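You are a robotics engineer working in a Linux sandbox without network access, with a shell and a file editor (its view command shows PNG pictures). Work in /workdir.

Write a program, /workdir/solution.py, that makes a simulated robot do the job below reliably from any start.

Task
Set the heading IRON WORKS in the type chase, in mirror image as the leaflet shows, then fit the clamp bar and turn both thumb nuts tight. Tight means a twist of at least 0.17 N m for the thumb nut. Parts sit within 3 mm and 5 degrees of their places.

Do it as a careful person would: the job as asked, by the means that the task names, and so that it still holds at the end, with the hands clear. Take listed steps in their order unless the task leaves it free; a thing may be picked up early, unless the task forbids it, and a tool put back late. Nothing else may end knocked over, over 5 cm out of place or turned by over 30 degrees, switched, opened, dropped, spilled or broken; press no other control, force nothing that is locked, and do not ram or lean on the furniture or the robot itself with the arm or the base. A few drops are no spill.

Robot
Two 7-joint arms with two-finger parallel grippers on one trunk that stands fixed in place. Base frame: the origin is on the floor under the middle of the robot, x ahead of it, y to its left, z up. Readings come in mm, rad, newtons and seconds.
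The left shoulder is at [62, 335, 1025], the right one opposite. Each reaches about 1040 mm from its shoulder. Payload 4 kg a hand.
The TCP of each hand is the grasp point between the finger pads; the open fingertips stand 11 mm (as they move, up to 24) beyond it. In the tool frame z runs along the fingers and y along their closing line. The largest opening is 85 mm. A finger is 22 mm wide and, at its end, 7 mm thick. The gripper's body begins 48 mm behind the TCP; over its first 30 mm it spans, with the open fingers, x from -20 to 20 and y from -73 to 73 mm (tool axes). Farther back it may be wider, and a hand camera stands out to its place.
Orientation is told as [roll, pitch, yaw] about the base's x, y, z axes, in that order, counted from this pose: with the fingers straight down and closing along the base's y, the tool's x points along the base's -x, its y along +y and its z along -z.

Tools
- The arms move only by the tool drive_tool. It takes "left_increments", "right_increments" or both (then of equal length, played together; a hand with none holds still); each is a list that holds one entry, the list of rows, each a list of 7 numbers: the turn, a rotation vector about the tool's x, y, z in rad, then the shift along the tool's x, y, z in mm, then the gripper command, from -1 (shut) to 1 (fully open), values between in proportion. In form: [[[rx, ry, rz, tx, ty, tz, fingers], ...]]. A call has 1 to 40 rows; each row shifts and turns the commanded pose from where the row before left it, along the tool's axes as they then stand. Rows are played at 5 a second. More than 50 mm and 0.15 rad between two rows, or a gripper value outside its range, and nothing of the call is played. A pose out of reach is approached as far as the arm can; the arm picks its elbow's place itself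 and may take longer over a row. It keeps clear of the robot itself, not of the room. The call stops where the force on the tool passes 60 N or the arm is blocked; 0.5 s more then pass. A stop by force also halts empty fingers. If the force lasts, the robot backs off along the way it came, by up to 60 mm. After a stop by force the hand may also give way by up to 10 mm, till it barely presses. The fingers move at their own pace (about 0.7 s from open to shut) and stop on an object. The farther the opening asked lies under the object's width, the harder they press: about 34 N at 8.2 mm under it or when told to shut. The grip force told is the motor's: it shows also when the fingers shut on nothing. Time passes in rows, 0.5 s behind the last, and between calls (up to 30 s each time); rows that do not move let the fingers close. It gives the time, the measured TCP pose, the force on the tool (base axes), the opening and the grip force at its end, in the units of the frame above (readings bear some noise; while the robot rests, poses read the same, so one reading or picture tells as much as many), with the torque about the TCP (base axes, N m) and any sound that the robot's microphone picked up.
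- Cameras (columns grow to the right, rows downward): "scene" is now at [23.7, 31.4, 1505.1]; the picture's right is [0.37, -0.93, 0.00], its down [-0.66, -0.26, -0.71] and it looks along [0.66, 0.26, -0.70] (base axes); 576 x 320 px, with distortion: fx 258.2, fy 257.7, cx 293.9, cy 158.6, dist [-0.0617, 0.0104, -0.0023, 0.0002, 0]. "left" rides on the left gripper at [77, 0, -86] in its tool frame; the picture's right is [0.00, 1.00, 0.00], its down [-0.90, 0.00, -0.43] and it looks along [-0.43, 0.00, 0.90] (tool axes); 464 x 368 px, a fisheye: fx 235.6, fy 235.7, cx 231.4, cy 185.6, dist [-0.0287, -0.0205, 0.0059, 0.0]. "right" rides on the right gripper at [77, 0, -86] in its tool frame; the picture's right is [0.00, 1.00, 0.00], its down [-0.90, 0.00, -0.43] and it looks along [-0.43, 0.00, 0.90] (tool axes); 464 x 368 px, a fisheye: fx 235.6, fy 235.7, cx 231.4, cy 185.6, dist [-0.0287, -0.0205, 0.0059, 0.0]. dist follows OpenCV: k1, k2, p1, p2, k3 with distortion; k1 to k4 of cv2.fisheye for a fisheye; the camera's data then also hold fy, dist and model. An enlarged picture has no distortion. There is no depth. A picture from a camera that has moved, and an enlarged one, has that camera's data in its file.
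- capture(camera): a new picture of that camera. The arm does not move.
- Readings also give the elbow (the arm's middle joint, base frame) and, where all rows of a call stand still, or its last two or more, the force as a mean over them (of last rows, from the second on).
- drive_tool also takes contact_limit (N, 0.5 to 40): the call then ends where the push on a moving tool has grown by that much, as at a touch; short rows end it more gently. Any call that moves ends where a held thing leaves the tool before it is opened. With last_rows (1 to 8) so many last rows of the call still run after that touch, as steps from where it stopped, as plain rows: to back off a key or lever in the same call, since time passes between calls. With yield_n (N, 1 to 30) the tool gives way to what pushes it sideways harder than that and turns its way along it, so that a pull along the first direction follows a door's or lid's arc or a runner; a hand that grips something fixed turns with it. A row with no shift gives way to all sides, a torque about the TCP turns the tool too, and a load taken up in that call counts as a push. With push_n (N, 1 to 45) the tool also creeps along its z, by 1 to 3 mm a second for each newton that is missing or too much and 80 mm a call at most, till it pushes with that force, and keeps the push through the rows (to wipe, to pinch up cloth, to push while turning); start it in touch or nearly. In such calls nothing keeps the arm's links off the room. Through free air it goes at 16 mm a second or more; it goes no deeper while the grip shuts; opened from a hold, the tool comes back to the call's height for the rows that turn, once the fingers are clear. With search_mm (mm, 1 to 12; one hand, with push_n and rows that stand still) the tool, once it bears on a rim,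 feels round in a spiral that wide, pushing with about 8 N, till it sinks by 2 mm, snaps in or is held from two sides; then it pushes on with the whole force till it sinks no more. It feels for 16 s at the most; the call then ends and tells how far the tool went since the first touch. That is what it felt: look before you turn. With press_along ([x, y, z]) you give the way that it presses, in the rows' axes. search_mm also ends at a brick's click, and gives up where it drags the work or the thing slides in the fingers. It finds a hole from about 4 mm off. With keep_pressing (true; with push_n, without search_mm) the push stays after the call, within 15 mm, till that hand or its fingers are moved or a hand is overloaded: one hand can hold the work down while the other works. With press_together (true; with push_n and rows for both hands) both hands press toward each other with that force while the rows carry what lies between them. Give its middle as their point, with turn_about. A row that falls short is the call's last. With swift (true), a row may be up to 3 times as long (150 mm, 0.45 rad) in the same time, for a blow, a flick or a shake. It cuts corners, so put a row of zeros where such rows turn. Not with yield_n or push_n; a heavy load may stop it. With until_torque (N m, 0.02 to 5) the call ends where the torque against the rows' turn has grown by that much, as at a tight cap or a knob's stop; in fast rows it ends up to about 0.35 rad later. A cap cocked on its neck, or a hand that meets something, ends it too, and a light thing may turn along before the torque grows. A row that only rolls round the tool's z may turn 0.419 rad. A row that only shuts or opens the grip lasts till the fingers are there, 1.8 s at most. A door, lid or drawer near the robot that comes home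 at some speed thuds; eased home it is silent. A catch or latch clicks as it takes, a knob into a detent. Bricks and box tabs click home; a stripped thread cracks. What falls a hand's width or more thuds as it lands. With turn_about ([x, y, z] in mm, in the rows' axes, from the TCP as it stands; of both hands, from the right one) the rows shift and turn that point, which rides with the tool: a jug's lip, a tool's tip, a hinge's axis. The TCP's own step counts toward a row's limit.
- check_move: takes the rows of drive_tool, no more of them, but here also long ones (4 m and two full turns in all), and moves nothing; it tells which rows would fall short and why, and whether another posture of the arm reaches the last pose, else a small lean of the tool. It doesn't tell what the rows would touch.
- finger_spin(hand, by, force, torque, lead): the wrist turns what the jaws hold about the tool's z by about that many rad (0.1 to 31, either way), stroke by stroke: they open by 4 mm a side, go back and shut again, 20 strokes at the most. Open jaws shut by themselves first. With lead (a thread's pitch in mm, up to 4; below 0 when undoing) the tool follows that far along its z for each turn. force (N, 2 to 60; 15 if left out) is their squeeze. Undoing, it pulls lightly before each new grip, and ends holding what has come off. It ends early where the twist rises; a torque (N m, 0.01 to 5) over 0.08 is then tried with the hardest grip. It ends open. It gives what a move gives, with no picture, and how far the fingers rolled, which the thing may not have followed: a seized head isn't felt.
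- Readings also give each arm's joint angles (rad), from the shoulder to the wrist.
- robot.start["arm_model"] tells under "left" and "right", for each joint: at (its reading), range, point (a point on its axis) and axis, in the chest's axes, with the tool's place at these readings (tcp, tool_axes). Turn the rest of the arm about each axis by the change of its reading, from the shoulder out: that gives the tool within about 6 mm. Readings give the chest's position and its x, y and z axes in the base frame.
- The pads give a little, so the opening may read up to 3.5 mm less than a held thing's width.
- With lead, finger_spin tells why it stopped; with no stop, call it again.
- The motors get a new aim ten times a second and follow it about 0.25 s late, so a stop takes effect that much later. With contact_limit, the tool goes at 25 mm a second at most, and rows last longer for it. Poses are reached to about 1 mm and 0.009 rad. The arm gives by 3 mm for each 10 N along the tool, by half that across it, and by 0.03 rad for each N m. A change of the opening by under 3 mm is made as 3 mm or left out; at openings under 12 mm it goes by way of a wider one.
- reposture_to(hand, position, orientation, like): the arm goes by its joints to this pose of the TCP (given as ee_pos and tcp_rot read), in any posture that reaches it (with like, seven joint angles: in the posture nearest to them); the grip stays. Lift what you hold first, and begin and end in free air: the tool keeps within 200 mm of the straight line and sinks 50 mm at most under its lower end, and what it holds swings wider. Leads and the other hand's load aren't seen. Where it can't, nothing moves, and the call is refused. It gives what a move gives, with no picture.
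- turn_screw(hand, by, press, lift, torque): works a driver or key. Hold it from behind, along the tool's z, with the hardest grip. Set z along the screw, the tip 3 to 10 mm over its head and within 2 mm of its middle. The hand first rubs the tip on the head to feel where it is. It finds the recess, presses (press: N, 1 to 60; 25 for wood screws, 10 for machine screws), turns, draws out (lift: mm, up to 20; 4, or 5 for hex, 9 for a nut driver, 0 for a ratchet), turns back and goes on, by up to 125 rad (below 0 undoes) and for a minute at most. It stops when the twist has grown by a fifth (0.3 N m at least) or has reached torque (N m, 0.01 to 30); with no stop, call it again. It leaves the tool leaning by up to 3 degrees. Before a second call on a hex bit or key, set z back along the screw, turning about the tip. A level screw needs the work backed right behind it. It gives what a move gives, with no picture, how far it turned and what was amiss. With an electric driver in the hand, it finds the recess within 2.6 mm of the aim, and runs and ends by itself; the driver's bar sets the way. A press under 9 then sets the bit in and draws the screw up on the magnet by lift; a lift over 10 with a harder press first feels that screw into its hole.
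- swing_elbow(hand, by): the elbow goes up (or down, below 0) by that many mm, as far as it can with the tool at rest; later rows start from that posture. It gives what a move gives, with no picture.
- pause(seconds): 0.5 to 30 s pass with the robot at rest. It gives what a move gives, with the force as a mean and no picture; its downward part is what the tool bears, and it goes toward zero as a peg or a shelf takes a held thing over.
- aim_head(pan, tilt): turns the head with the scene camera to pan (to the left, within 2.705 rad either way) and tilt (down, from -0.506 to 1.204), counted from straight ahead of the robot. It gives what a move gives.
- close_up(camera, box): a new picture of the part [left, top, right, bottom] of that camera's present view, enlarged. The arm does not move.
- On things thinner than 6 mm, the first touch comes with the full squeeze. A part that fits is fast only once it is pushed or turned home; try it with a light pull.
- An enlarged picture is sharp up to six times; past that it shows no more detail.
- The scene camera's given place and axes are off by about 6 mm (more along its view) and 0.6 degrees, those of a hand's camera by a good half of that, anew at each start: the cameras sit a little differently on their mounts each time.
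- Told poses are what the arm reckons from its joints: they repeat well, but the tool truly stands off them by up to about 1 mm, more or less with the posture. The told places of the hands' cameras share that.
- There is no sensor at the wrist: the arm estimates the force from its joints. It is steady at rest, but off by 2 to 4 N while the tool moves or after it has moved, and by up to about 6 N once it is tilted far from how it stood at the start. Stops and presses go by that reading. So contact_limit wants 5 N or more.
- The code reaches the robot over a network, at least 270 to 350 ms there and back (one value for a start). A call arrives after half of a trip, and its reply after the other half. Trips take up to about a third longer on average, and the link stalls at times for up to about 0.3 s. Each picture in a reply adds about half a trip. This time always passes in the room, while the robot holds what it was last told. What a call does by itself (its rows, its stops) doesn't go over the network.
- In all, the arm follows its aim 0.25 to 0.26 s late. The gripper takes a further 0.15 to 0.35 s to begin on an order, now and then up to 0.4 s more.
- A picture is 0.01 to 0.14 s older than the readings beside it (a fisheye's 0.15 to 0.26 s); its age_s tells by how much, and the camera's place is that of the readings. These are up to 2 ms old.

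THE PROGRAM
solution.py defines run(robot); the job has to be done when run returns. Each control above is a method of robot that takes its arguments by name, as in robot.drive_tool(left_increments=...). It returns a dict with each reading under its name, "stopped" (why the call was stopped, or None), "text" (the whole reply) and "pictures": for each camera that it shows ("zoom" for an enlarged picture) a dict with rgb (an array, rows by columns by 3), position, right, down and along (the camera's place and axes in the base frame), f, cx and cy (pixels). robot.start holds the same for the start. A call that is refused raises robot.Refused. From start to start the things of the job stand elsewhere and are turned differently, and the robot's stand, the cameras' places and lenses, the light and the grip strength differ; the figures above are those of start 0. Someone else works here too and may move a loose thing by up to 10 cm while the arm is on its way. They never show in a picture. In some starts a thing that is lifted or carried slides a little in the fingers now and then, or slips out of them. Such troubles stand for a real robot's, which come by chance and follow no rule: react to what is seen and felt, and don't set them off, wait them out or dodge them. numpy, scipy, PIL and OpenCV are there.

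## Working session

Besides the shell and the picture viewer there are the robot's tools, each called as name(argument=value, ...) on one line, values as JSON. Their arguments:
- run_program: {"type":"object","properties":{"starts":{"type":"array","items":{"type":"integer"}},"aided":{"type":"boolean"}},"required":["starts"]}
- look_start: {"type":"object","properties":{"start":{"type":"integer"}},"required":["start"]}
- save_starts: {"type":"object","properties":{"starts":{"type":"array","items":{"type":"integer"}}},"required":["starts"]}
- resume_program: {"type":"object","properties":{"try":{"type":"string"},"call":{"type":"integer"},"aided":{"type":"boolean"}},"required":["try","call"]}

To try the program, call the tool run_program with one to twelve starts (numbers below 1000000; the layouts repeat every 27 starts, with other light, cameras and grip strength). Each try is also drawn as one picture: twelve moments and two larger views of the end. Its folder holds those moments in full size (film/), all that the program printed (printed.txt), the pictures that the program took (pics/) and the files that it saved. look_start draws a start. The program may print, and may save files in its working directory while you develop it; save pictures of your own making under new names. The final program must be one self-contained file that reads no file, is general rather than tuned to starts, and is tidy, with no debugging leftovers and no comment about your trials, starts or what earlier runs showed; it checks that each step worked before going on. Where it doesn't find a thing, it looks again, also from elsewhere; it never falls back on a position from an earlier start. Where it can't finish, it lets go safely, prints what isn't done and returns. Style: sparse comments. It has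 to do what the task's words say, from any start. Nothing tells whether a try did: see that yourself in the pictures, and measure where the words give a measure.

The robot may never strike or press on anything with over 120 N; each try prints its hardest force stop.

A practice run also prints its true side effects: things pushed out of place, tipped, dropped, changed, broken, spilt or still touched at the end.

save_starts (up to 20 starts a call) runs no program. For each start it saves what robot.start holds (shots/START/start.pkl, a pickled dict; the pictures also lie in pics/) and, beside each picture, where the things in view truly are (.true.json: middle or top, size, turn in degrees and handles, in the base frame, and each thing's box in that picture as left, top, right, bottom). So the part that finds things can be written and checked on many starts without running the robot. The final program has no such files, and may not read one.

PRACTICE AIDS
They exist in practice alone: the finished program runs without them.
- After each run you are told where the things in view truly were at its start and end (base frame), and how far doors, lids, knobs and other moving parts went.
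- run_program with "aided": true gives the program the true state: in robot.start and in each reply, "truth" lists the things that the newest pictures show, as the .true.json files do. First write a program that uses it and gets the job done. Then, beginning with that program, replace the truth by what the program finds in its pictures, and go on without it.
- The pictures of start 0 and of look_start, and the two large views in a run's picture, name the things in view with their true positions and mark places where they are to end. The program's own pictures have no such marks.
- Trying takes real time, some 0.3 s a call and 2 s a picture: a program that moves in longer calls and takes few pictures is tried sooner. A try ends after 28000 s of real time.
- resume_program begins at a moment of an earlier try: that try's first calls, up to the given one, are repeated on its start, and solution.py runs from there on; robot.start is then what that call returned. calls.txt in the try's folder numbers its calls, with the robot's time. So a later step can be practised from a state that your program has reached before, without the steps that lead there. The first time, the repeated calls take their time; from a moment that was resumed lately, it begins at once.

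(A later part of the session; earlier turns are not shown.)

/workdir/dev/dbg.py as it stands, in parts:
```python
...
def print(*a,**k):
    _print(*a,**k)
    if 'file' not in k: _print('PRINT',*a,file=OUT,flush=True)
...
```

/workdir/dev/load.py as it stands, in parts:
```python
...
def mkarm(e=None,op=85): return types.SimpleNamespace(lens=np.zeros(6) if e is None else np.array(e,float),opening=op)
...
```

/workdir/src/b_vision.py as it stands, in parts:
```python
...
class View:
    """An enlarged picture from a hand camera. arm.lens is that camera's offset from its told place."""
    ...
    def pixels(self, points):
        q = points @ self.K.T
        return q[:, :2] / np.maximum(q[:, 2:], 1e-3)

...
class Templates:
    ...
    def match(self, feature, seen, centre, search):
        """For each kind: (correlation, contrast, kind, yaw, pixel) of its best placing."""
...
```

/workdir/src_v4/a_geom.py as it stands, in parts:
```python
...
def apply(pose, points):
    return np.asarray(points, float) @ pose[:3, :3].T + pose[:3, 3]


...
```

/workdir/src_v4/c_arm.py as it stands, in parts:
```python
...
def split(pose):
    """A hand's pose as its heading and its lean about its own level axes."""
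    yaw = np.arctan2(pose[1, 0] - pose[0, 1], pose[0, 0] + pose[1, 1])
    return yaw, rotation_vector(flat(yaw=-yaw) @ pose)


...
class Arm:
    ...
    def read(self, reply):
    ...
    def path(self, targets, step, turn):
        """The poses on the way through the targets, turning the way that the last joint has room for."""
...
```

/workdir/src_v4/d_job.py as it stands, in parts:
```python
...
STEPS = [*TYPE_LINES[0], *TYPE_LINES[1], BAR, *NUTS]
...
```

```bash
cd /workdir && python - <<'E'
import re
out=[]
for l in open('runs/027_start111/trace.txt'):
    if re.match(r'STEP|DROP|TRUTH|PICKED|PRINT|LOCATE',l) or 'fingers<pick<shift' in l:
        if l.startswith('TRUTH'):
            T=eval(l[l.index('['):]); l='TRUTH '+' '.join(f"{t[2]} y{t[3]} t{t[5]};" for t in T if abs(t[2][0])<130 and abs(t[2][1])<90)+'\n'
        if not out or out[-1]!=l: out.append(l)
print(''.join(o[:170].rstrip()+'\n' for o in out))
E
```

```text
STEP spacer in line 1
PICKED ('spacer', 622.5, 350.0, 749.9, 'up', 0.0, 0.0, 1.0, 'yaw', 125, 'q', 0.93) left 30 [-0. -0. -0.]
STEP I in line 1
PICKED ('I', 712.5, 403.6, 750.4, 'up', 0.0, 0.0, 1.0, 'yaw', 107, 'q', 0.88) left 30 [ 0.  0. -0.]
DROP moving I in line 1 10.378500599294286
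TRUTH [2.9, 26.1, 26.7] y93.0 t24;
PRINT I in line 1: it slipped out of the fingers; trying again
LOCATE I ('I', 742.1, 244.6, 764.7, 'up', 0.0, 0.42, -0.91, 'yaw', 93, 'q', 0.82)
TRUTH [3.1, 25.9, 26.5] y93.0 t24;
68 fingers<pick<shift<put_right l t 185.1 [739.5, 244.0, 785.9] F [-1.1, 0.3, 2.3] op 13.3 q7 -0.3
PICKED ('I', 742.5, 244.9, 764.7, 'up', 0.0, 0.42, -0.91, 'yaw', 93, 'q', 0.82) left 13.0 [-0.    0.24 -0.  ]
STEP I in line 1
PICKED ('I', 572.7, 211.7, 750.4, 'up', 0.0, 0.0, 1.0, 'yaw', 94, 'q', 0.86) left 30 [0. 0. 0.]
STEP R in line 1
PICKED ('R', 677.0, 448.4, 750.4, 'up', 0.0, 0.0, 1.0, 'yaw', 83, 'q', 0.78) left 30 [-0. -0. -0.]
PRINT R in line 1: it slipped out of the fingers; trying again
STEP R in line 1
PICKED ('R', 562.0, 376.0, 750.4, 'up', 0.0, 0.0, 1.0, 'yaw', 110, 'q', 0.76) left 30 [0. 0. 0.]
STEP O in line 1
PICKED ('O', 554.8, -4.2, 750.4, 'up', 0.0, 0.0, 1.0, 'yaw', 124, 'q', 0.79) left 30 [ 0. -0.  0.]
DROP moving O in line 1 5.017052568136378
TRUTH [8.9, -22.2, 25.9] y-90.0 t20;
PRINT O in line 1: it slipped out of the fingers; trying again
LOCATE O ('O', 694.3, 239.4, 763.9, 'up', 0.01, 0.37, -0.93, 'yaw', 90, 'q', 0.71)
TRUTH [8.9, -22.1, 25.8] y-90.0 t20;
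158 fingers<pick<shift<put_right l t 380.4 [697.8, 239.3, 787.8] F [-3.5, 1.8, 3.4] op 26.0 q7 -0.3
PICKED ('O', 694.4, 239.6, 763.9, 'up', 0.01, 0.37, -0.93, 'yaw', 90, 'q', 0.71) left 26.0 [-0.01  0.18 -0.  ]
STEP O in line 1
PICKED ('O', 573.4, 196.5, 750.4, 'up', 0.0, 0.0, 1.0, 'yaw', 90, 'q', 0.8) left 30 [-0. -0. -0.]
STEP N in line 1
PICKED ('N', 675.2, 611.4, 750.4, 'up', 0.0, 0.0, 1.0, 'yaw', 114, 'q', 0.81) left 30 [0. 0. 0.]
DROP hover N in line 1
TRUTH [-8.9, 24.8, 21.6] y90.0 t0;
PRINT N in line 1: it slipped out of the fingers; trying again
LOCATE N ('N', 740.6, 256.7, 760.2, 'up', 0.03, 0.01, 1.0, 'yaw', -90, 'q', 0.64)
TRUTH [-9.0, 24.9, 21.6] y90.0 t0;
217 fingers<pick<shift<put_right l t 534.5 [741.9, 257.6, 787.7] F [-1.5, -0.3, 2.3] op 30.0 q7 -1.7
PICKED ('N', 740.8, 256.8, 760.2, 'up', 0.03, 0.01, 1.0, 'yaw', -90, 'q', 0.64) left 30.0 [ 0.01 -0.03  0.  ]
STEP N in line 1
PICKED ('N', 603.6, 211.8, 750.4, 'up', -0.0, 0.0, 1.0, 'yaw', -91, 'q', 0.8) left 30 [ 0. -0. -0.]
STEP spacer in line 1
248 fingers<pick<shift<take l t 599.0 [811.1, 416.1, 769.9] F [-1.6, 1.4, 3.0] op 19.6 q7 0.1
PICKED ('spacer', 816.5, 416.0, 749.9, 'up', 0.0, 0.0, 1.0, 'yaw', 82, 'q', 0.91) left 19.5 [-0.   0.3  0. ]
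PICKED ('spacer', 767.5, 392.6, 749.9, 'up', 0.0, 0.0, 1.0, 'yaw', 82, 'q', 0.89) left 30 [-0.  0.  0.]
STEP W in line 2
274 fingers<pick<shift<take l t 645.7 [813.0, 235.4, 769.0] F [-3.0, 0.4, 4.0] op 36.0 q7 0.1
PICKED ('W', 819.7, 231.9, 750.4, 'up', 0.0, 0.0, 1.0, 'yaw', 66, 'q', 0.86) left 36.0 [-0.   0.4  0. ]
PICKED ('W', 603.5, 242.6, 750.4, 'up', 0.0, 0.0, 1.0, 'yaw', 7, 'q', 0.89) left 30 [0. 0. 0.]
DROP moving W in line 2 1.0604687739134466
TRUTH [39.7, -42.0, 33.2] y-81.0 t0;
PRINT W in line 2: it slipped out of the fingers; trying again
LOCATE W ('W', 674.2, 207.8, 770.9, 'up', -0.0, -0.0, -1.0, 'yaw', -81, 'q', 0.76)
TRUTH [39.8, -42.0, 32.9] y-81.0 t0;
310 fingers<pick<shift<put_right l t 748.2 [676.2, 205.2, 791.4] F [-1.2, -0.6, 3.3] op 30.0 q7 0.9
PICKED ('W', 674.6, 208.0, 770.9, 'up', -0.0, -0.0, -1.0, 'yaw', -81, 'q', 0.76) left 30.000000000000004 [-0.    0.09 -0.  ]
STEP W in line 2
PICKED ('W', 572.5, 212.0, 750.4, 'up', 0.0, 0.0, 1.0, 'yaw', -80, 'q', 0.78) left 30 [-0. -0. -0.]
STEP O in line 2
PICKED ('O', 550.5, 318.4, 750.4, 'up', 0.0, 0.0, 1.0, 'yaw', 21, 'q', 0.83) left 30 [-0.  0.  0.]
DROP hover O in line 2
TRUTH [19.2, 23.9, 22.0] y90.0 t0; [37.1, -21.1, 22.0] y-91.0 t0;
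PRINT O in line 2: it slipped out of the fingers; trying again
LOCATE O ('O', 695.7, 211.5, 759.7, 'up', -0.01, 0.01, 1.0, 'yaw', -90, 'q', 0.76)
TRUTH [19.1, 24.0, 21.7] y90.0 t0; [37.0, -21.0, 21.7] y-91.0 t0;
PRINT O in line 2: there is no way to move it; trying again
LOCATE O ('O', 696.0, 211.2, 759.5, 'up', -0.02, -0.03, 1.0, 'yaw', 90, 'q', 0.69)
TRUTH [19.2, 23.9, 21.9] y90.0 t0; [37.1, -21.2, 21.9] y-91.0 t0;
PRINT O in line 2: there is no way to move it; trying again
LOCATE O ('O', 695.9, 211.5, 759.4, 'up', -0.01, -0.03, 1.0, 'yaw', 90, 'q', 0.73)
TRUTH [19.2, 23.9, 21.9] y90.0 t0; [37.1, -21.2, 21.9] y-91.0 t0;
PRINT O in line 2: there is no way to move it; trying again
LOCATE O ('O', 695.6, 211.5, 759.3, 'up', -0.02, -0.02, 1.0, 'yaw', 91, 'q', 0.7)
TRUTH [19.3, 24.0, 21.9] y90.0 t0; [37.2, -21.1, 21.9] y-91.0 t0;
PRINT O in line 2: there is no way to move it; trying again
LOCATE O ('O', 695.8, 211.8, 760.0, 'up', 0.01, 0.02, -1.0, 'yaw', -90, 'q', 0.7)
TRUTH [19.3, 23.8, 22.1] y90.0 t0; [37.2, -21.2, 22.1] y-91.0 t0;
PRINT O in line 2: there is no way to move it; trying again
LOCATE O ('O', 696.2, 211.1, 758.5, 'up', 0.04, 0.04, 1.0, 'yaw', -91, 'q', 0.64)
TRUTH [19.4, 23.7, 22.2] y90.0 t0; [37.4, -21.4, 22.2] y-91.0 t0;
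PRINT O in line 2: there is no way to move it; trying again
LOCATE O ('O', 695.3, 208.8, 770.7, 'up', -0.96, 0.02, -0.27, 'yaw', 86, 'q', 0.75)
TRUTH [19.4, 23.8, 22.2] y90.0 t0; [37.3, -21.2, 22.2] y-91.0 t0;
441 fingers<pick<shift<put_right l t 1252.4 [695.6, 202.2, 800.3] F [-1.9, 0.7, 1.8] op 20.4 q7 -1.7
442 fingers<pick<shift<put_right l t 1253.8 [695.6, 202.2, 800.3] F [-1.9, 0.7, 1.8] op 42.4 q7 -1.7
PRINT O in line 2: the fingers did not close on it; trying again
LOCATE O ('O', 696.3, 211.0, 758.5, 'up', -0.04, -0.06, 1.0, 'yaw', 92, 'q', 0.66)
TRUTH [19.4, 23.9, 22.2] y90.0 t0; [37.3, -21.1, 22.2] y-91.0 t0;
PRINT O in line 2: there is no way to move it; trying again
LOCATE O ('O', 697.3, 209.1, 760.9, 'up', 1.0, 0.03, 0.0, 'yaw', 7, 'q', 0.66)
TRUTH [19.4, 24.0, 22.1] y90.0 t0; [37.3, -21.1, 22.1] y-91.0 t0;
LOCATE O ('O', 695.8, 210.4, 762.3, 'up', -0.21, 0.02, -0.98, 'yaw', 88, 'q', 0.67)
TRUTH [19.2, 23.9, 22.2] y90.0 t0; [37.1, -21.1, 22.2] y-91.0 t0;
486 fingers<pick<shift<put_right l t 1457.5 [693.9, 213.3, 787.8] F [-1.5, 1.5, 0.7] op 30.4 q7 -1.6
PICKED ('O', 695.6, 210.2, 762.3, 'up', -0.21, 0.02, -0.98, 'yaw', 88, 'q', 0.67) left 30.000000000000004 [0.12 0.09 0.  ]
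STEP O in line 2
PICKED ('O', 557.2, 170.6, 750.4, 'up', 0.0, 0.0, 1.0, 'yaw', 89, 'q', 0.82) left 30 [0. 0. 0.]
STEP R in line 2
PICKED ('R', 669.3, 443.3, 750.4, 'up', 0.0, 0.0, 1.0, 'yaw', 72, 'q', 0.78) left 30 [-0.   -0.01  0.  ]
DROP moving R in line 2 8.405347611081666
TRUTH [-25.1, -25.0, 27.9] y-93.0 t31; [43.0, 24.0, 21.9] y-90.0 t0;
PRINT R in line 2: it slipped out of the fingers; trying again
LOCATE R ('R', 690.0, 273.1, 766.6, 'up', -0.0, 0.52, -0.85, 'yaw', -93, 'q', 0.74)
TRUTH [-25.0, -25.0, 27.6] y-93.0 t31; [43.2, 23.8, 21.6] y-90.0 t0;
544 fingers<pick<shift<put_right l t 1595.3 [694.0, 272.7, 787.9] F [-0.5, -1.2, 2.1] op 22.0 q7 -0.1
PICKED ('R', 690.6, 273.3, 766.6, 'up', -0.0, 0.52, -0.85, 'yaw', -93, 'q', 0.74) left 22.0 [-0.   -0.15 -0.  ]
STEP R in line 2
PICKED ('R', 573.4, 303.3, 750.4, 'up', -0.0, 0.0, 1.0, 'yaw', -154, 'q', 0.77) left 30 [0. 0. 0.]
STEP K in line 2
576 fingers<pick<shift<take l t 1656.5 [743.8, 102.7, 771.7] F [-1.2, 1.2, 2.8] op 24.1 q7 0.1
PICKED ('K', 744.7, 101.9, 750.4, 'up', 0.0, 0.0, 1.0, 'yaw', 62, 'q', 0.78) left 24.0 [-0.   0.1  0. ]
PICKED ('K', 722.3, 92.9, 750.4, 'up', 0.0, 0.0, 1.0, 'yaw', 61, 'q', 0.79) left 30 [-0. -0. -0.]
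DROP moving K in line 2 26.17196250728805
TRUTH [68.0, -76.1, 12.0] y9.0 t90;
PRINT K in line 2: it slipped out of the fingers; trying again
LOCATE K ('K', 729.8, 223.4, 784.8, 'up', 0.74, 0.55, -0.38, 'yaw', -118, 'q', 0.58)
TRUTH [68.1, -76.2, 11.7] y9.0 t90;
LOCATE K ('K', 732.7, 230.4, 790.0, 'up', -0.99, -0.04, -0.13, 'yaw', 18, 'q', 0.61)
TRUTH [67.8, -76.2, 11.5] y9.0 t90;
LOCATE K ('K', 700.5, 210.5, 784.5, 'up', -1.0, 0.03, 0.04, 'yaw', 37, 'q', 0.53)
TRUTH [67.9, -76.3, 11.6] y9.0 t90;
640 fingers<pick<shift<put_right l t 1844.4 [700.3, 207.9, 807.5] F [-0.5, -0.8, 0.7] op 10.4 q7 1.2
641 fingers<pick<shift<put_right l t 1846.0 [700.3, 207.9, 807.5] F [-0.5, -0.9, 0.7] op 32.4 q7 1.2
PRINT K in line 2: the fingers did not close on it; trying again
LOCATE K ('K', 641.2, 180.5, 750.7, 'up', -1.0, -0.0, 0.03, 'yaw', -140, 'q', 0.64)
TRUTH [68.1, -76.2, 11.7] y9.0 t90;
STEP K in line 2
663 fingers<pick<shift<take l t 1925.7 [631.1, 170.9, 772.1] F [-2.4, 0.4, 0.3] op 30.0 q7 -2.0
PICKED ('K', 641.7, 181.5, 750.7, 'up', -1.0, -0.0, 0.03, 'yaw', -140, 'q', 0.64) left 30.0 [-0.    0.77  0.  ]
PICKED ('K', 588.5, 170.7, 750.4, 'up', -0.0, 0.0, 1.0, 'yaw', -109, 'q', 0.8) left 30 [-0. -0.  0.]
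STEP S in line 2
PICKED ('S', 752.8, 456.1, 750.4, 'up', 0.0, 0.0, 1.0, 'yaw', -5, 'q', 0.91) left 30 [ 0. -0.  0.]
PRINT S in line 2: it slipped out of the fingers; trying again
STEP S in line 2
PICKED ('S', 732.3, 410.6, 750.4, 'up', 0.0, 0.0, 1.0, 'yaw', 127, 'q', 0.9) left 30 [-0.  0.  0.]
STEP clamp bar
PICKED ('bar', 661.0, -3.4, 745.4, 'up', 0.0, 0.0, 1.0, 'yaw', 152, 'q', 0.81) left 46 [0. 0. 0.]
DROP hover clamp bar
TRUTH [-64.1, 3.3, 26.2] y-90.0 t35;
PRINT clamp bar: it slipped out of the fingers; trying again
LOCATE bar ('bar', 718.6, 311.7, 765.3, 'up', -0.57, -0.0, 0.82, 'yaw', -90, 'q', 0.75)
TRUTH [-63.9, 3.1, 25.9] y-90.0 t35;
PRINT clamp bar: there is no way to move it; trying again
LOCATE bar ('bar', 718.7, 311.9, 765.3, 'up', -0.57, 0.0, 0.82, 'yaw', -90, 'q', 0.64)
TRUTH [-63.8, 3.0, 26.0] y-90.0 t35;
PRINT clamp bar: there is no way to move it; trying again
LOCATE bar ('bar', 718.6, 311.7, 764.9, 'up', -0.57, -0.0, 0.82, 'yaw', -90, 'q', 0.73)
TRUTH [-63.9, 3.0, 25.9] y-90.0 t35;
PRINT clamp bar: there is no way to move it; trying again
LOCATE bar ('bar', 718.7, 312.2, 764.5, 'up', -0.59, 0.0, 0.81, 'yaw', -90, 'q', 0.58)
TRUTH [-63.8, 3.0, 25.9] y-90.0 t35;
PRINT clamp bar: there is no way to move it; trying again
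LOCATE bar ('bar', 718.7, 311.9, 764.9, 'up', -0.57, 0.0, 0.82, 'yaw', -90, 'q', 0.62)
TRUTH [-63.9, 2.9, 26.1] y-90.0 t35;
PRINT clamp bar: there is no way to move it; trying again
LOCATE bar ('bar', 718.6, 311.9, 764.8, 'up', -0.56, -0.0, 0.83, 'yaw', -90, 'q', 0.6)
TRUTH [-63.8, 3.0, 26.1] y-90.0 t35;
PRINT clamp bar: there is no way to move it; trying again
LOCATE bar ('bar', 719.0, 311.8, 764.8, 'up', -0.55, -0.01, 0.83, 'yaw', -90, 'q', 0.58)
TRUTH [-64.0, 3.0, 26.3] y-90.0 t35;
PRINT clamp bar: there is no way to move it; trying again
LOCATE bar ('bar', 739.9, 233.7, 779.0, 'up', 0.15, 0.01, 0.99, 'yaw', -180, 'q', 0.48)
TRUTH [-63.9, 2.9, 26.3] y-90.0 t35;
PRINT clamp bar: there is no way to move it; trying again
LOCATE bar ('bar', 744.5, 234.5, 780.1, 'up', -0.09, -0.01, 1.0, 'yaw', -1, 'q', 0.49)
TRUTH [-63.9, 2.9, 26.5] y-90.0 t35;
PRINT clamp bar: there is no way to move it; trying again
PRINT Not done: clamp bar, thumb nut 1, thumb nut 2
```

```bash
cd /workdir && python - <<'E'
import glob,re
import numpy as np
for f in sorted(glob.glob('runs/0*/trace.txt')):
    L=open(f).read().split('\n'); last=None
    for i,l in enumerate(L):
        m=re.match(r'\d+ (\S+) [lr] t ([\d.]+) (\[.*?\])',l)
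        if m and m[1].startswith('fingers<pick'): last=(float(m[2]),eval(m[3]))
        if m and 'left the tool' in l and not any('DROP' in x for x in L[max(0,i-4):i]):
            p=eval(m[3]); nxt=[x for x in L[i:i+40] if x.startswith(('SEEK','LOCATE'))]
            print(f[5:-10],m[1][:28],'dt %.1f'%(float(m[2])-last[0]),'d',np.round(np.subtract(p,last[1])),[x for x in L[i:i+6] if x.startswith('LOSE')][0][6:40], '|', nxt[0][:110] if nxt else '')
E
```

```text
Traceback (most recent call last):
  File "<stdin>", line 10, in <module>
IndexError: list index out of range
```

```bash
cd /workdir && python - <<'E'
import glob,re
import numpy as np
for f in sorted(glob.glob('runs/0*/trace.txt')):
    L=open(f).read().split('\n'); last=None
    for i,l in enumerate(L):
        m=re.match(r'\d+ (\S+) [lr] t ([\d.]+) (\[.*?\])',l)
        if m and m[1].startswith('fingers<pick'): last=(float(m[2]),eval(m[3]))
        if m and 'left the tool' in l and last and not any('DROP' in x for x in L[max(0,i-4):i]):
            p=eval(m[3]); nxt=[x for x in L[i:i+40] if x.startswith(('SEEK','LOCATE'))]; lo=[x for x in L[i:i+6] if x.startswith('LOSE')]
            print(f[5:-10],m[1][:22],'dt %.1f'%(float(m[2])-last[0]),'d',np.round(np.subtract(p,last[1])),lo and lo[0][6:32], '|', nxt[0][:90] if nxt else '')
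E
```

```text
012_start3 carry dt 4.0 d [ 51. 208.  61.] [] | 
013_start21 carry dt 5.0 d [-56.  20.  45.] 'bar', 653.6, 79.5, 790.7, | SEEK [('bar', 675.7, 82.5, 745.5, 'up', -0.0, 0.0, 1.0, 'yaw', -158, 'q', 0.7)]
013_start3 carry<put_down<shift<t dt 4.6 d [-209.   16.   46.] 'W', 604.1, 240.6, 795.7,  | SEEK [('W', 605.3, 243.4, 750.2, 'up', 0.0, 0.0, 1.0, 'yaw', 5, 'q', 0.89)]
013_start3 carry<put_down<shift<p dt 1.6 d [-48.   6.  18.] 'nut', 641.5, 326.1, 790.9 | LOCATE nut ('nut', 675.5, 316.1, 772.5, 'up', -0.01, 0.02, 1.0, 'yaw', 30, 'q', 0.81)
013_start3 carry<put_down<shift<p dt 1.5 d [ 9. 54. 20.] 'nut', 685.2, 369.7, 792.8 | LOCATE nut ('nut', 677.1, 317.8, 772.5, 'up', 0.02, -0.0, 1.0, 'yaw', 15, 'q', 0.68)
013_start3 carry<put_down<shift<p dt 1.6 d [ 8. 46. 20.] 'nut', 684.8, 363.6, 792.2 | LOCATE nut ('nut', 735.6, 321.6, 764.0, 'up', 0.04, 0.03, 1.0, 'yaw', -120, 'q', 0.74)
018_start108 carry dt 2.3 d [  8. -16.  44.] 'spacer', 556.6, 372.3, 79 | SEEK [('spacer', 609.7, -180.8, 749.5, 'up', 0.0, 0.0, 1.0, 'yaw', 51, 'q', 0.9), ('spacer
018_start108 carry dt 3.1 d [13. 17. 45.] 'K', 618.7, 234.5, 795.5,  | SEEK [('K', 612.9, 228.6, 750.0, 'up', 0.0, 0.0, 1.0, 'yaw', 15, 'q', 0.78)]
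018_start108 carry dt 5.2 d [-74. 172.  44.] 'bar', 610.3, 186.3, 789.2 | SEEK [('bar', 612.9, 149.9, 745.0, 'up', -0.0, 0.0, 1.0, 'yaw', -104, 'q', 0.77)]
018_start109 carry dt 2.8 d [ 18. -95.  46.] 'spacer', 618.0, 405.0, 79 | SEEK [('spacer', 570.1, 12.9, 749.4, 'up', 0.0, 0.0, 1.0, 'yaw', 99, 'q', 0.85), ('spacer'
018_start109 carry dt 2.2 d [15. 52. 45.] 'nut', 628.0, 313.7, 791.2 | SEEK [('nut', 660.0, -104.4, 745.9, 'up', 0.0, 0.0, 1.0, 'yaw', 0, 'q', 0.7), ('nut', 636.
018_start113 carry dt 5.8 d [-52. 193.  44.] 'bar', 594.5, 166.3, 789.6 | SEEK [('bar', 599.1, 126.9, 745.2, 'up', -0.0, 0.0, 1.0, 'yaw', -107, 'q', 0.74)]
024_start111 carry dt 3.9 d [  28. -152.   45.] 'N', 702.8, 459.6, 796.4,  | SEEK [('N', 697.7, 485.7, 750.5, 'up', 0.0, 0.0, 1.0, 'yaw', 43, 'q', 0.82)]
024_start111 carry dt 6.0 d [-48. 254.  45.] 'bar', 603.3, 244.1, 789.9 | SEEK [('bar', 606.7, 214.4, 745.5, 'up', 0.0, 0.0, 1.0, 'yaw', -87, 'q', 0.79)]
024_start115 carry<put_down<shift<t dt 1.8 d [-54. -31.  46.] 'R', 740.9, 468.9, 795.9,  | SEEK [('R', 758.1, 476.5, 749.6, 'up', -0.0, 0.0, 1.0, 'yaw', -138, 'q', 0.84)]
024_start160 carry dt 2.3 d [ -8. -22.  46.] 'O', 719.6, 430.3, 796.0,  | SEEK [('O', 729.4, 451.1, 750.0, 'up', 0.0, 0.0, 1.0, 'yaw', 84, 'q', 0.75), ('O', 737.1, 
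025_start123 carry dt 3.0 d [126.  15.  44.] 'spacer', 674.7, 332.6, 79 | SEEK [('spacer', 632.5, 367.0, 747.3, 'up', 0.0, 0.0, 1.0, 'yaw', 105, 'q', 0.82)]
025_start123 carry dt 2.5 d [ -1. -42.  45.] 'O', 708.3, 503.4, 792.7,  | SEEK [('O', 717.0, 524.5, 747.8, 'up', 0.0, 0.0, 1.0, 'yaw', 133, 'q', 0.74)]
025_start123 carry dt 3.1 d [113.  50.  44.] 'nut', 742.7, 327.9, 788.6 | LOCATE nut ('nut', 739.7, 321.7, 770.0, 'up', 0.69, 0.01, 0.73, 'yaw', 60, 'q', 0.68)
025_start130 carry dt 4.2 d [  44. -153.   45.] 'spacer', 669.5, 315.4, 79 | SEEK [('spacer', 661.6, 334.7, 749.5, 'up', 0.0, 0.0, 1.0, 'yaw', 64, 'q', 0.91), ('spacer
027_start111 carry<_c<_f dt 2.3 d [ 10. -23.  44.] 'R', 687.0, 425.0, 795.0,  | SEEK [('R', 563.4, 376.1, 750.4, 'up', 0.0, 0.0, 1.0, 'yaw', 110, 'q', 0.82), ('R', 669.5,
027_start111 carry<_c<_f dt 3.4 d [-25. -58.  45.] 'S', 726.5, 396.1, 795.7,  | SEEK [('S', 732.6, 410.7, 750.4, 'up', 0.0, 0.0, 1.0, 'yaw', 128, 'q', 0.93)]
```

```bash
cd /workdir && cat dev/load.py dev/jlog.py dev/plan2.py; ls dev; grep -m3 "locate" runs/027_start127/trace.txt; python - <<'E'
import pickle
L=pickle.load(open('/workdir/runs/027_start127/log.pkl','rb'))
e=[e for e in L if 'locate' in e['tag']][0]
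print({k:(v if k not in('pic','truth','loose') else '...') for k,v in e.items()}); print(e['truth'][:2]); import cv2; print(cv2.imdecode(e['pic']['rgb'],1).shape, e['pic']['f'])
E
```

```text
import glob,pickle,time,json,types
G={}
for f in sorted(glob.glob('/workdir/src/[a-y]_*.py')): exec(compile(open(f).read(),f,'exec'),G)
globals().update({k:v for k,v in G.items() if not k.startswith('__')})
np.set_printoptions(precision=2,suppress=True,linewidth=200)
def kind_of(n): return {'type chase':'chase','spacing block':'spacer','clamp bar':'bar','thumb nut':'nut'}.get(n, n[7].upper() if n.startswith('letter') else None)
def mkarm(e=None,op=85): return types.SimpleNamespace(lens=np.zeros(6) if e is None else np.array(e,float),opening=op)
def overlay(view,items,z=2,cover=()):
    im=cv2.resize((255*(view.rgb/255)**.7).astype(np.uint8),None,fx=z,fy=z,interpolation=cv2.INTER_CUBIC)
    for shape,pose in items:
        local=inv(view.camera)@pose; s=visible_samples(view,shape,local,cover)
        for uv in view.pixels(apply(local,s[:,:3])): cv2.circle(im,tuple(int(q) for q in (uv+.5)*z),1,(0,255,0),-1)
    return im[...,::-1].copy()
def loadlog(d):
    L=pickle.load(open(glob.glob(f'/workdir/runs/{d}*/log.pkl')[0] if '/' not in d else d,'rb'))
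    for e in L:
        if e.get('pic') is not None and e['pic']['rgb'].ndim<3: e['pic']['rgb']=cv2.imdecode(e['pic']['rgb'],1)
    return L
def viewof(e,lens=None): return View(e['pic'],mkarm(e['lens'] if lens is None else lens,e['opening']))
import sys; sys.path.insert(0,'dev')
from load import *
def job_from(d,idx=None,L=None):
    L=L or loadlog(d); f=glob.glob(f'/workdir/runs/{d}*')[0]
    st=pickle.load(open('/workdir/shots/0/start.pkl','rb')); j=Job(types.SimpleNamespace(start=st,Refused=KeyError))
    k=[i for i,e in enumerate(L) if e['loose']][0]
    s=[i for i in range(k) if L[i]['tag'].startswith('sweep<survey')][-5:]
    e=L[k]; j.left.lens=e['lens']; views=[View(L[i]['pic'],mkarm(e['lens'],L[i]['opening'])) for i in s]
    j.level=e['level']; j.table=Table(views,flat(*WORKSPACE[2][:2],j.level),e['chase'])
    j.firm_ground=cv2.convexHull(np.float32([q[1][:3,3] for q in e['loose']]+list(apply(e['chase'],corners(bounds('chase')))))[:,:2].copy())
    e=L[k if idx is None else idx]; j.chase=e['chase']; j.done={STEPS[i] for i in e['done']}; j.loose=[Part(*q) for q in e['loose']]; j.active=j.left; j.views=views
    return j,L
def tmap(j,z=3):
    ims=[v.plan(j.table.middle,700,step=4) for v in j.views]
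    im=sum(i*s[...,None] for i,s in ims)/(sum(s for i,s in ims)[...,None]+1e-6)
    im=cv2.resize((255*(im/255)**.7).astype(np.uint8)[...,::-1],None,fx=z,fy=z)
    for m,c in ((j.table.room>0,(0,0,255)),(j.table.inside>0,(0,255,0))):
        cs,_=cv2.findContours(cv2.resize(m.astype(np.uint8),None,fx=z,fy=z,interpolation=0),cv2.RETR_LIST,cv2.CHAIN_APPROX_NONE); cv2.drawContours(im,cs,-1,c,1)
    return np.ascontiguousarray(np.rot90(im[::-1],1)[::1,::1])
import sys; sys.path.insert(0,'dev')
from jlog import *
import os
def base(f):
    c=f.replace('/sv/','/sj/')
    if not os.path.exists(c):
        os.makedirs('/tmp/sj',exist_ok=True); d=f[8:-4]; j,L=job_from(d,L=loadlog(f))
        full=pickle.load(open(f'/workdir/runs/{d}/log.pkl','rb')); e=[q for q in full if 'survey' not in q['tag']][0]
        pickle.dump((j.table.__dict__,j.firm_ground,j.level,e['chase'],e['loose']),open(c,'wb'))
    return pickle.load(open(c,'rb'))
ST=pickle.load(open('/workdir/shots/0/start.pkl','rb'))
class FJob(Job):
    def __init__(s,f,rng=None,p=.3):
        Job.__init__(s,types.SimpleNamespace(start=ST,Refused=KeyError)); td,s.firm_ground,s.level,s.chase,loose=base(f)
        t=s.table=Table.__new__(Table); t.__dict__.update(td); s.loose=[Part(*q) for q in loose]; s.ev=[]; s.active=s.left; s.rng=rng; s.moved=[]; s.p=p
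    def move(s,p):
        rng=s.rng
        for _ in range(20):
            a=rng.uniform(0,2*PI); q=flat(*(p.pose[:2,3]+rng.uniform(30,100)*np.array([np.cos(a),np.sin(a)])),s.level,yaw_of(p.pose)+rng.uniform(-.5,.5))
            E=apply(q,p.shape.samples[:,:3])
            if s.table.margin(E).min()>6 and depth_in(E,s.obstacles(p)).max()<-4 and depth_in(q[:3,3][None]+5*EZ,s.obstacles(p)).max()<-4 and all(depth_in(o.centre[None],[(q,bounds(p.kind))]).max()<0 for o in s.loose if o is not p): p.pose=q; s.ev.append('~'+p.kind[:3]); return True
    def recheck(s,part,g):
        s.active=g.arm
        if s.rng is not None and part not in s.moved:
            s.moved.append(part)
            if s.rng.random()<s.p and s.move(part): return False
        return True
    def pick(s,part,g): s.loose.remove(part); s.held,s.grasp=part,g
    def put_down(s,pose):
        l=split(s.grasp.grip)[1][1]; s.ev.append(f'{s.held.kind[:3]}{s.grasp.arm.side[0].upper()}{l:.1f}'); s.held.pose=pose; s.loose.append(s.held); s.held=None
    def drag_chase(s,g,way): s.chase=shifted(s.chase,way); s.ev.append(f'CH{norm(way):.0f}')
    def seek(s,kind,near=None):
        if s.lost and s.lost[0].pose is near: s.loose.append(s.lost[0]); s.ev.append('!')
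        elif near is None: raise RuntimeError('seek')
    def carry(s,pose): assert s.left.slack(pose@s.grasp.grip)>-1,'bad grip'
    def line_up(s,step): pass
    def inspect_hold(s): pass
    def take_stock(s): s.disturbed=False
    def fit_block(s,step): s.held=None
    fit_bar=fit_nut=fit_block
    def survey(s): pass
G['print']=lambda *a:None
if __name__=='__main__':
    F=sorted(glob.glob('/tmp/sv/*.pkl'))
    for seed in map(int,sys.argv[1].split(',')):
      for n,f in enumerate(F):
        if sys.argv[2:] and not any(f.endswith(f'start{a}.pkl') for a in sys.argv[2:]): continue
        j=FJob(f,np.random.default_rng(seed*100+n) if seed else None); t=time.time()
        try: j.run(); r='ok' if not j.todo else 'FAIL'
        except RuntimeError as e: r='FAILseek'
        if j.todo: st=j.todo[0]; r+=f' {st.name} {[(*p.pose[:2,3].round(),round(np.degrees(yaw_of(p.pose)))) for p in j.loose+j.lost if p.kind==st.kind]}'.replace('np.float64','')
        if r!='ok' or not seed or '!' in j.ev: print(seed,f[8:-4],r,' '.join(j.ev),round(time.time()-t,1),flush=True)
build.py
cache.py
dbg.py
drop.py
ed.py
final.py
fitchase.py
geo.py
jlog.py
load.py
m2.py
m3.py
m4.py
meas.py
mont.py
plan.py
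plan2.py
sum.sh
t1.py
t2.py
t3.py
tcal.py
tcal2.py
tcal3.py
tfind.py
thold.py
tmeas.py
tsurvey.py
ttrack.py
x1.py
x2.py
xlib.py
xr.py
41 go<face<look_from_sides<locate l t 124.2 [601.4, 179.2, 876.2] F [0.4, -0.9, -0.9] op 85.2 q7 -0.2 
42 pic 14 look_from_sides<locate<_loc<seek
43 go<face<look_from_sides<locate l t 128.9 [573.9, 203.6, 876.5] F [1.2, -2.5, -1.0] op 85.2 q7 -1.8 
{'n': 42, 'tag': 'look_from_sides<locate<_loc<seek', 'pic': '...', 'truth': '...', 'opening': 85.2, 'side': 'left', 'lens': array([-1.2716886 , -0.80302189, -1.29458038,  0.26002657, -0.09492712,
        0.03261057]), 'chase': array([[-8.98441029e-01,  4.39094202e-01,  0.00000000e+00,
         6.42666750e+02],
       [-4.39094202e-01, -8.98441029e-01,  0.00000000e+00,
         2.43168605e+02],
       [ 0.00000000e+00,  0.00000000e+00,  1.00000000e+00,
         7.40151447e+02],
       [ 0.00000000e+00,  0.00000000e+00,  0.00000000e+00,
         1.00000000e+00]]), 'level': np.float64(740.1514474997214), 'done': [], 'held': None, 'loose': '...', 'lost': [('spacer', array([[-8.88830412e-01,  4.58236115e-01,  4.02749295e-04,
         5.79247846e+02],
       [-4.58231929e-01, -8.88825440e-01,  3.58282530e-03,
         1.83938401e+02],
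       [ 1.99975377e-03,  2.99997150e-03,  9.99993501e-01,
         7.84989976e+02],
       [ 0.00000000e+00,  0.00000000e+00,  0.00000000e+00,
         1.00000000e+00]]))]}
[{'name': 'type chase', 'centre': [643.0, 242.0, 755.0], 'size': [200.0, 110.0, 30.0], 'yaw': -154.0, 'tilt': 0, 'foot_top_z': [740.0, 770.0]}, {'name': 'spacing block', 'centre': [661.0, 63.0, 749.0], 'size': [20.0, 30.0, 19.0], 'yaw': -75.0, 'tilt': 0, 'foot_top_z': [740.0, 759.0]}]
(464, 464, 3) 440.6
```

```bash
cd /workdir && cat > dev/fcases.py <<'E'
import sys; sys.path.insert(0,'dev')
from load import *
import re,os
cases=[]
for f in sorted(glob.glob('runs/0*/trace.txt')):
    T=open(f).read().split('\n')
    if not any(l.startswith('LOCATE') for l in T) or f<'runs/018': continue
    L=pickle.load(open(f.replace('trace.txt','log.pkl'),'rb'))
    for i,l in enumerate(T):
        if not l.startswith('LOCATE'): continue
        pics=[int(x.split()[2]) for x in T[:i] if ' pic ' in x and 'look_from_sides<locate' in x][-3:]
        kind=l.split()[1]; e=L[pics[0]]
        lost=[p for k,p in e['lost'] if k==kind]
        truth=eval(T[i+1][T[i+1].index('['):]) if T[i+1].startswith('TRUTH') else None
        nxt=L[pics[-1]+1] if pics[-1]+1<len(L) else e
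        if lost: cases.append(dict(run=f[5:-10],kind=kind,near=lost[0],E=[L[p] for p in pics],truth=truth,chase=nxt['chase'],old=l))
pickle.dump(cases,open('/tmp/fcases.pkl','wb'))
for i,c in enumerate(cases): print(i,c['run'],c['old'][7:90],round(c['E'][0]['pic']['f']))
E
python dev/fcases.py; python - <<'E'
import sys; sys.path.insert(0,'/workdir/dev')
from load import *
C=pickle.load(open('/tmp/fcases.pkl','rb'))
print(len(C))
E
```

```text
0 025_start123 nut ('nut', 739.7, 321.7, 770.0, 'up', 0.69, 0.01, 0.73, 'yaw', 60, 'q', 0.68) 440
1 027_start111 I ('I', 742.1, 244.6, 764.7, 'up', 0.0, 0.42, -0.91, 'yaw', 93, 'q', 0.82) 440
2 027_start111 O ('O', 694.3, 239.4, 763.9, 'up', 0.01, 0.37, -0.93, 'yaw', 90, 'q', 0.71) 441
3 027_start111 N ('N', 740.6, 256.7, 760.2, 'up', 0.03, 0.01, 1.0, 'yaw', -90, 'q', 0.64) 441
4 027_start111 W ('W', 674.2, 207.8, 770.9, 'up', -0.0, -0.0, -1.0, 'yaw', -81, 'q', 0.76) 441
5 027_start111 O ('O', 695.7, 211.5, 759.7, 'up', -0.01, 0.01, 1.0, 'yaw', -90, 'q', 0.76) 440
6 027_start111 O ('O', 696.0, 211.2, 759.5, 'up', -0.02, -0.03, 1.0, 'yaw', 90, 'q', 0.69) 342
7 027_start111 O ('O', 695.9, 211.5, 759.4, 'up', -0.01, -0.03, 1.0, 'yaw', 90, 'q', 0.73) 342
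8 027_start111 O ('O', 695.6, 211.5, 759.3, 'up', -0.02, -0.02, 1.0, 'yaw', 91, 'q', 0.7) 272
9 027_start111 O ('O', 695.8, 211.8, 760.0, 'up', 0.01, 0.02, -1.0, 'yaw', -90, 'q', 0.7) 272
10 027_start111 O ('O', 696.2, 211.1, 758.5, 'up', 0.04, 0.04, 1.0, 'yaw', -91, 'q', 0.64) 217
11 027_start111 O ('O', 695.3, 208.8, 770.7, 'up', -0.96, 0.02, -0.27, 'yaw', 86, 'q', 0.75) 217
12 027_start111 O ('O', 696.3, 211.0, 758.5, 'up', -0.04, -0.06, 1.0, 'yaw', 92, 'q', 0.66) 217
13 027_start111 O ('O', 697.3, 209.1, 760.9, 'up', 1.0, 0.03, 0.0, 'yaw', 7, 'q', 0.66) 217
14 027_start111 R ('R', 690.0, 273.1, 766.6, 'up', -0.0, 0.52, -0.85, 'yaw', -93, 'q', 0.74) 440
15 027_start111 K ('K', 729.8, 223.4, 784.8, 'up', 0.74, 0.55, -0.38, 'yaw', -118, 'q', 0.58) 444
16 027_start111 K ('K', 641.2, 180.5, 750.7, 'up', -1.0, -0.0, 0.03, 'yaw', -140, 'q', 0.64) 342
17 027_start111 bar ('bar', 718.6, 311.7, 765.3, 'up', -0.57, -0.0, 0.82, 'yaw', -90, 'q', 0.75) 441
18 027_start111 bar ('bar', 718.7, 311.9, 765.3, 'up', -0.57, 0.0, 0.82, 'yaw', -90, 'q', 0.64) 342
19 027_start111 bar ('bar', 718.6, 311.7, 764.9, 'up', -0.57, -0.0, 0.82, 'yaw', -90, 'q', 0.73) 342
20 027_start111 bar ('bar', 718.7, 312.2, 764.5, 'up', -0.59, 0.0, 0.81, 'yaw', -90, 'q', 0.58) 271
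21 027_start111 bar ('bar', 718.7, 311.9, 764.9, 'up', -0.57, 0.0, 0.82, 'yaw', -90, 'q', 0.62) 273
22 027_start111 bar ('bar', 718.6, 311.9, 764.8, 'up', -0.56, -0.0, 0.83, 'yaw', -90, 'q', 0.6) 217
23 027_start111 bar ('bar', 719.0, 311.8, 764.8, 'up', -0.55, -0.01, 0.83, 'yaw', -90, 'q', 0.58) 216
24 027_start111 bar ('bar', 739.9, 233.7, 779.0, 'up', 0.15, 0.01, 0.99, 'yaw', -180, 'q', 0.48) 217
25 027_start111 bar ('bar', 744.5, 234.5, 780.1, 'up', -0.09, -0.01, 1.0, 'yaw', -1, 'q', 0.49) 217
26 027_start119 I ('I', 663.8, 267.7, 766.9, 'up', -0.99, -0.01, -0.11, 'yaw', 104, 'q', 0.63) 441
27 027_start119 I ('I', 549.9, 205.5, 745.6, 'up', -0.99, 0.01, -0.1, 'yaw', 97, 'q', 0.73) 441
28 027_start119 I ('I', 549.7, 206.2, 745.5, 'up', 0.99, 0.0, -0.1, 'yaw', -78, 'q', 0.59) 441
29 027_start119 I ('I', 550.1, 206.8, 745.5, 'up', -0.99, 0.04, -0.14, 'yaw', 85, 'q', 0.57) 441
30 027_start119 I ('I', 550.6, 220.9, 745.9, 'up', 1.0, -0.01, -0.08, 'yaw', -87, 'q', 0.72) 440
31 027_start119 I ('I', 549.6, 206.9, 745.6, 'up', -0.99, -0.0, -0.11, 'yaw', 101, 'q', 0.72) 441
32 027_start119 I ('I', 549.6, 191.1, 747.0, 'up', -0.99, 0.11, -0.1, 'yaw', 52, 'q', 0.68) 441
33 027_start119 I ('I', 548.4, 208.4, 746.1, 'up', -0.99, 0.07, -0.1, 'yaw', 63, 'q', 0.7) 441
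34 027_start119 I ('I', 550.2, 191.5, 746.5, 'up', -0.98, -0.02, 0.2, 'yaw', 94, 'q', 0.67) 441
35 027_start124 spacer ('spacer', 705.9, 165.9, 759.4, 'up', 1.0, 0.0, -0.0, 'yaw', -25, 'q', 0.7) 440
36 027_start124 I ('I', 712.0, 242.0, 766.0, 'up', -0.0, 0.47, 0.88, 'yaw', 89, 'q', 0.82) 440
37 027_start124 O ('O', 713.2, 233.8, 767.9, 'up', -0.98, 0.18, 0.02, 'yaw', -13, 'q', 0.6) 444
38 027_start124 O ('O', 712.3, 424.6, 754.2, 'up', -0.96, 0.05, 0.28, 'yaw', -88, 'q', 0.51) 441
39 027_start124 N ('N', 679.7, 267.5, 766.4, 'up', 0.0, 0.55, 0.83, 'yaw', -101, 'q', 0.79) 441
40 027_start124 spacer ('spacer', 677.5, 260.3, 764.0, 'up', -0.0, 1.0, -0.0, 'yaw', -8, 'q', 0.77) 441
41 027_start127 spacer ('spacer', 611.3, 199.1, 764.4, 'up', -0.01, 1.0, -0.01, 'yaw', -152, 'q', 0 441
42 027_start127 I ('I', 618.7, 206.6, 761.9, 'up', 0.93, 0.32, -0.15, 'yaw', 89, 'q', 0.51) 441
43 027_start127 I ('I', 646.7, 85.3, 747.4, 'up', 0.97, -0.01, -0.25, 'yaw', 23, 'q', 0.59) 440
44 027_start127 I ('I', 647.0, 72.2, 747.6, 'up', -0.98, -0.02, 0.19, 'yaw', -160, 'q', 0.55) 441
45
```

```bash
cd /workdir && cat > dev/fview.py <<'E'
import sys; sys.path.insert(0,'dev')
from load import *
C=pickle.load(open('/tmp/fcases.pkl','rb'))
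def views_of(c):
    out=[]
    for e in c['E']:
        p=dict(e['pic']); p['rgb']=cv2.imdecode(p['rgb'],1); out.append(View(p,mkarm(e['lens'],e['opening'])))
    return out
def truth_of(c):
    if not c['truth']: return None
    done=[apply(c['chase'],STEPS[i].place[:3,3]+[0,0,10]) for i in c['E'][0]['done']]
    T=[t for t in c['truth'] if all(norm(t[0]-d)>8 for d in done)]
    t=min(T,key=lambda t:norm(t[0][:2]-c['near'][:2,3]))
    return apply(c['chase'],t[2]),t[3],t[5]
def crop(v,p,r=36,size=200):
    q=apply(inv(v.camera),[p]); uv=v.pixels(q)[0]; s=r*v.K[0,0]/q[0,2]
    M=np.array([[size/2/s,0,size/2-uv[0]*size/2/s],[0,size/2/s,size/2-uv[1]*size/2/s]])
    return cv2.warpAffine((255*(v.rgb/255)**.7).astype(np.uint8)[...,::-1].copy(),M,(size,size),flags=cv2.INTER_CUBIC)
if __name__=='__main__':
    rows=[np.hstack([crop(v,truth_of(C[i])[0]) for v in views_of(C[i])]) for i in map(int,sys.argv[1:])]
    cv2.imwrite('/tmp/a.png',np.vstack([np.hstack(rows[i:i+2]) for i in range(0,len(rows),2)]))
E
python dev/fview.py 1 4 14 16 27 43 37 38 42 35
```

```text
(no output)
```

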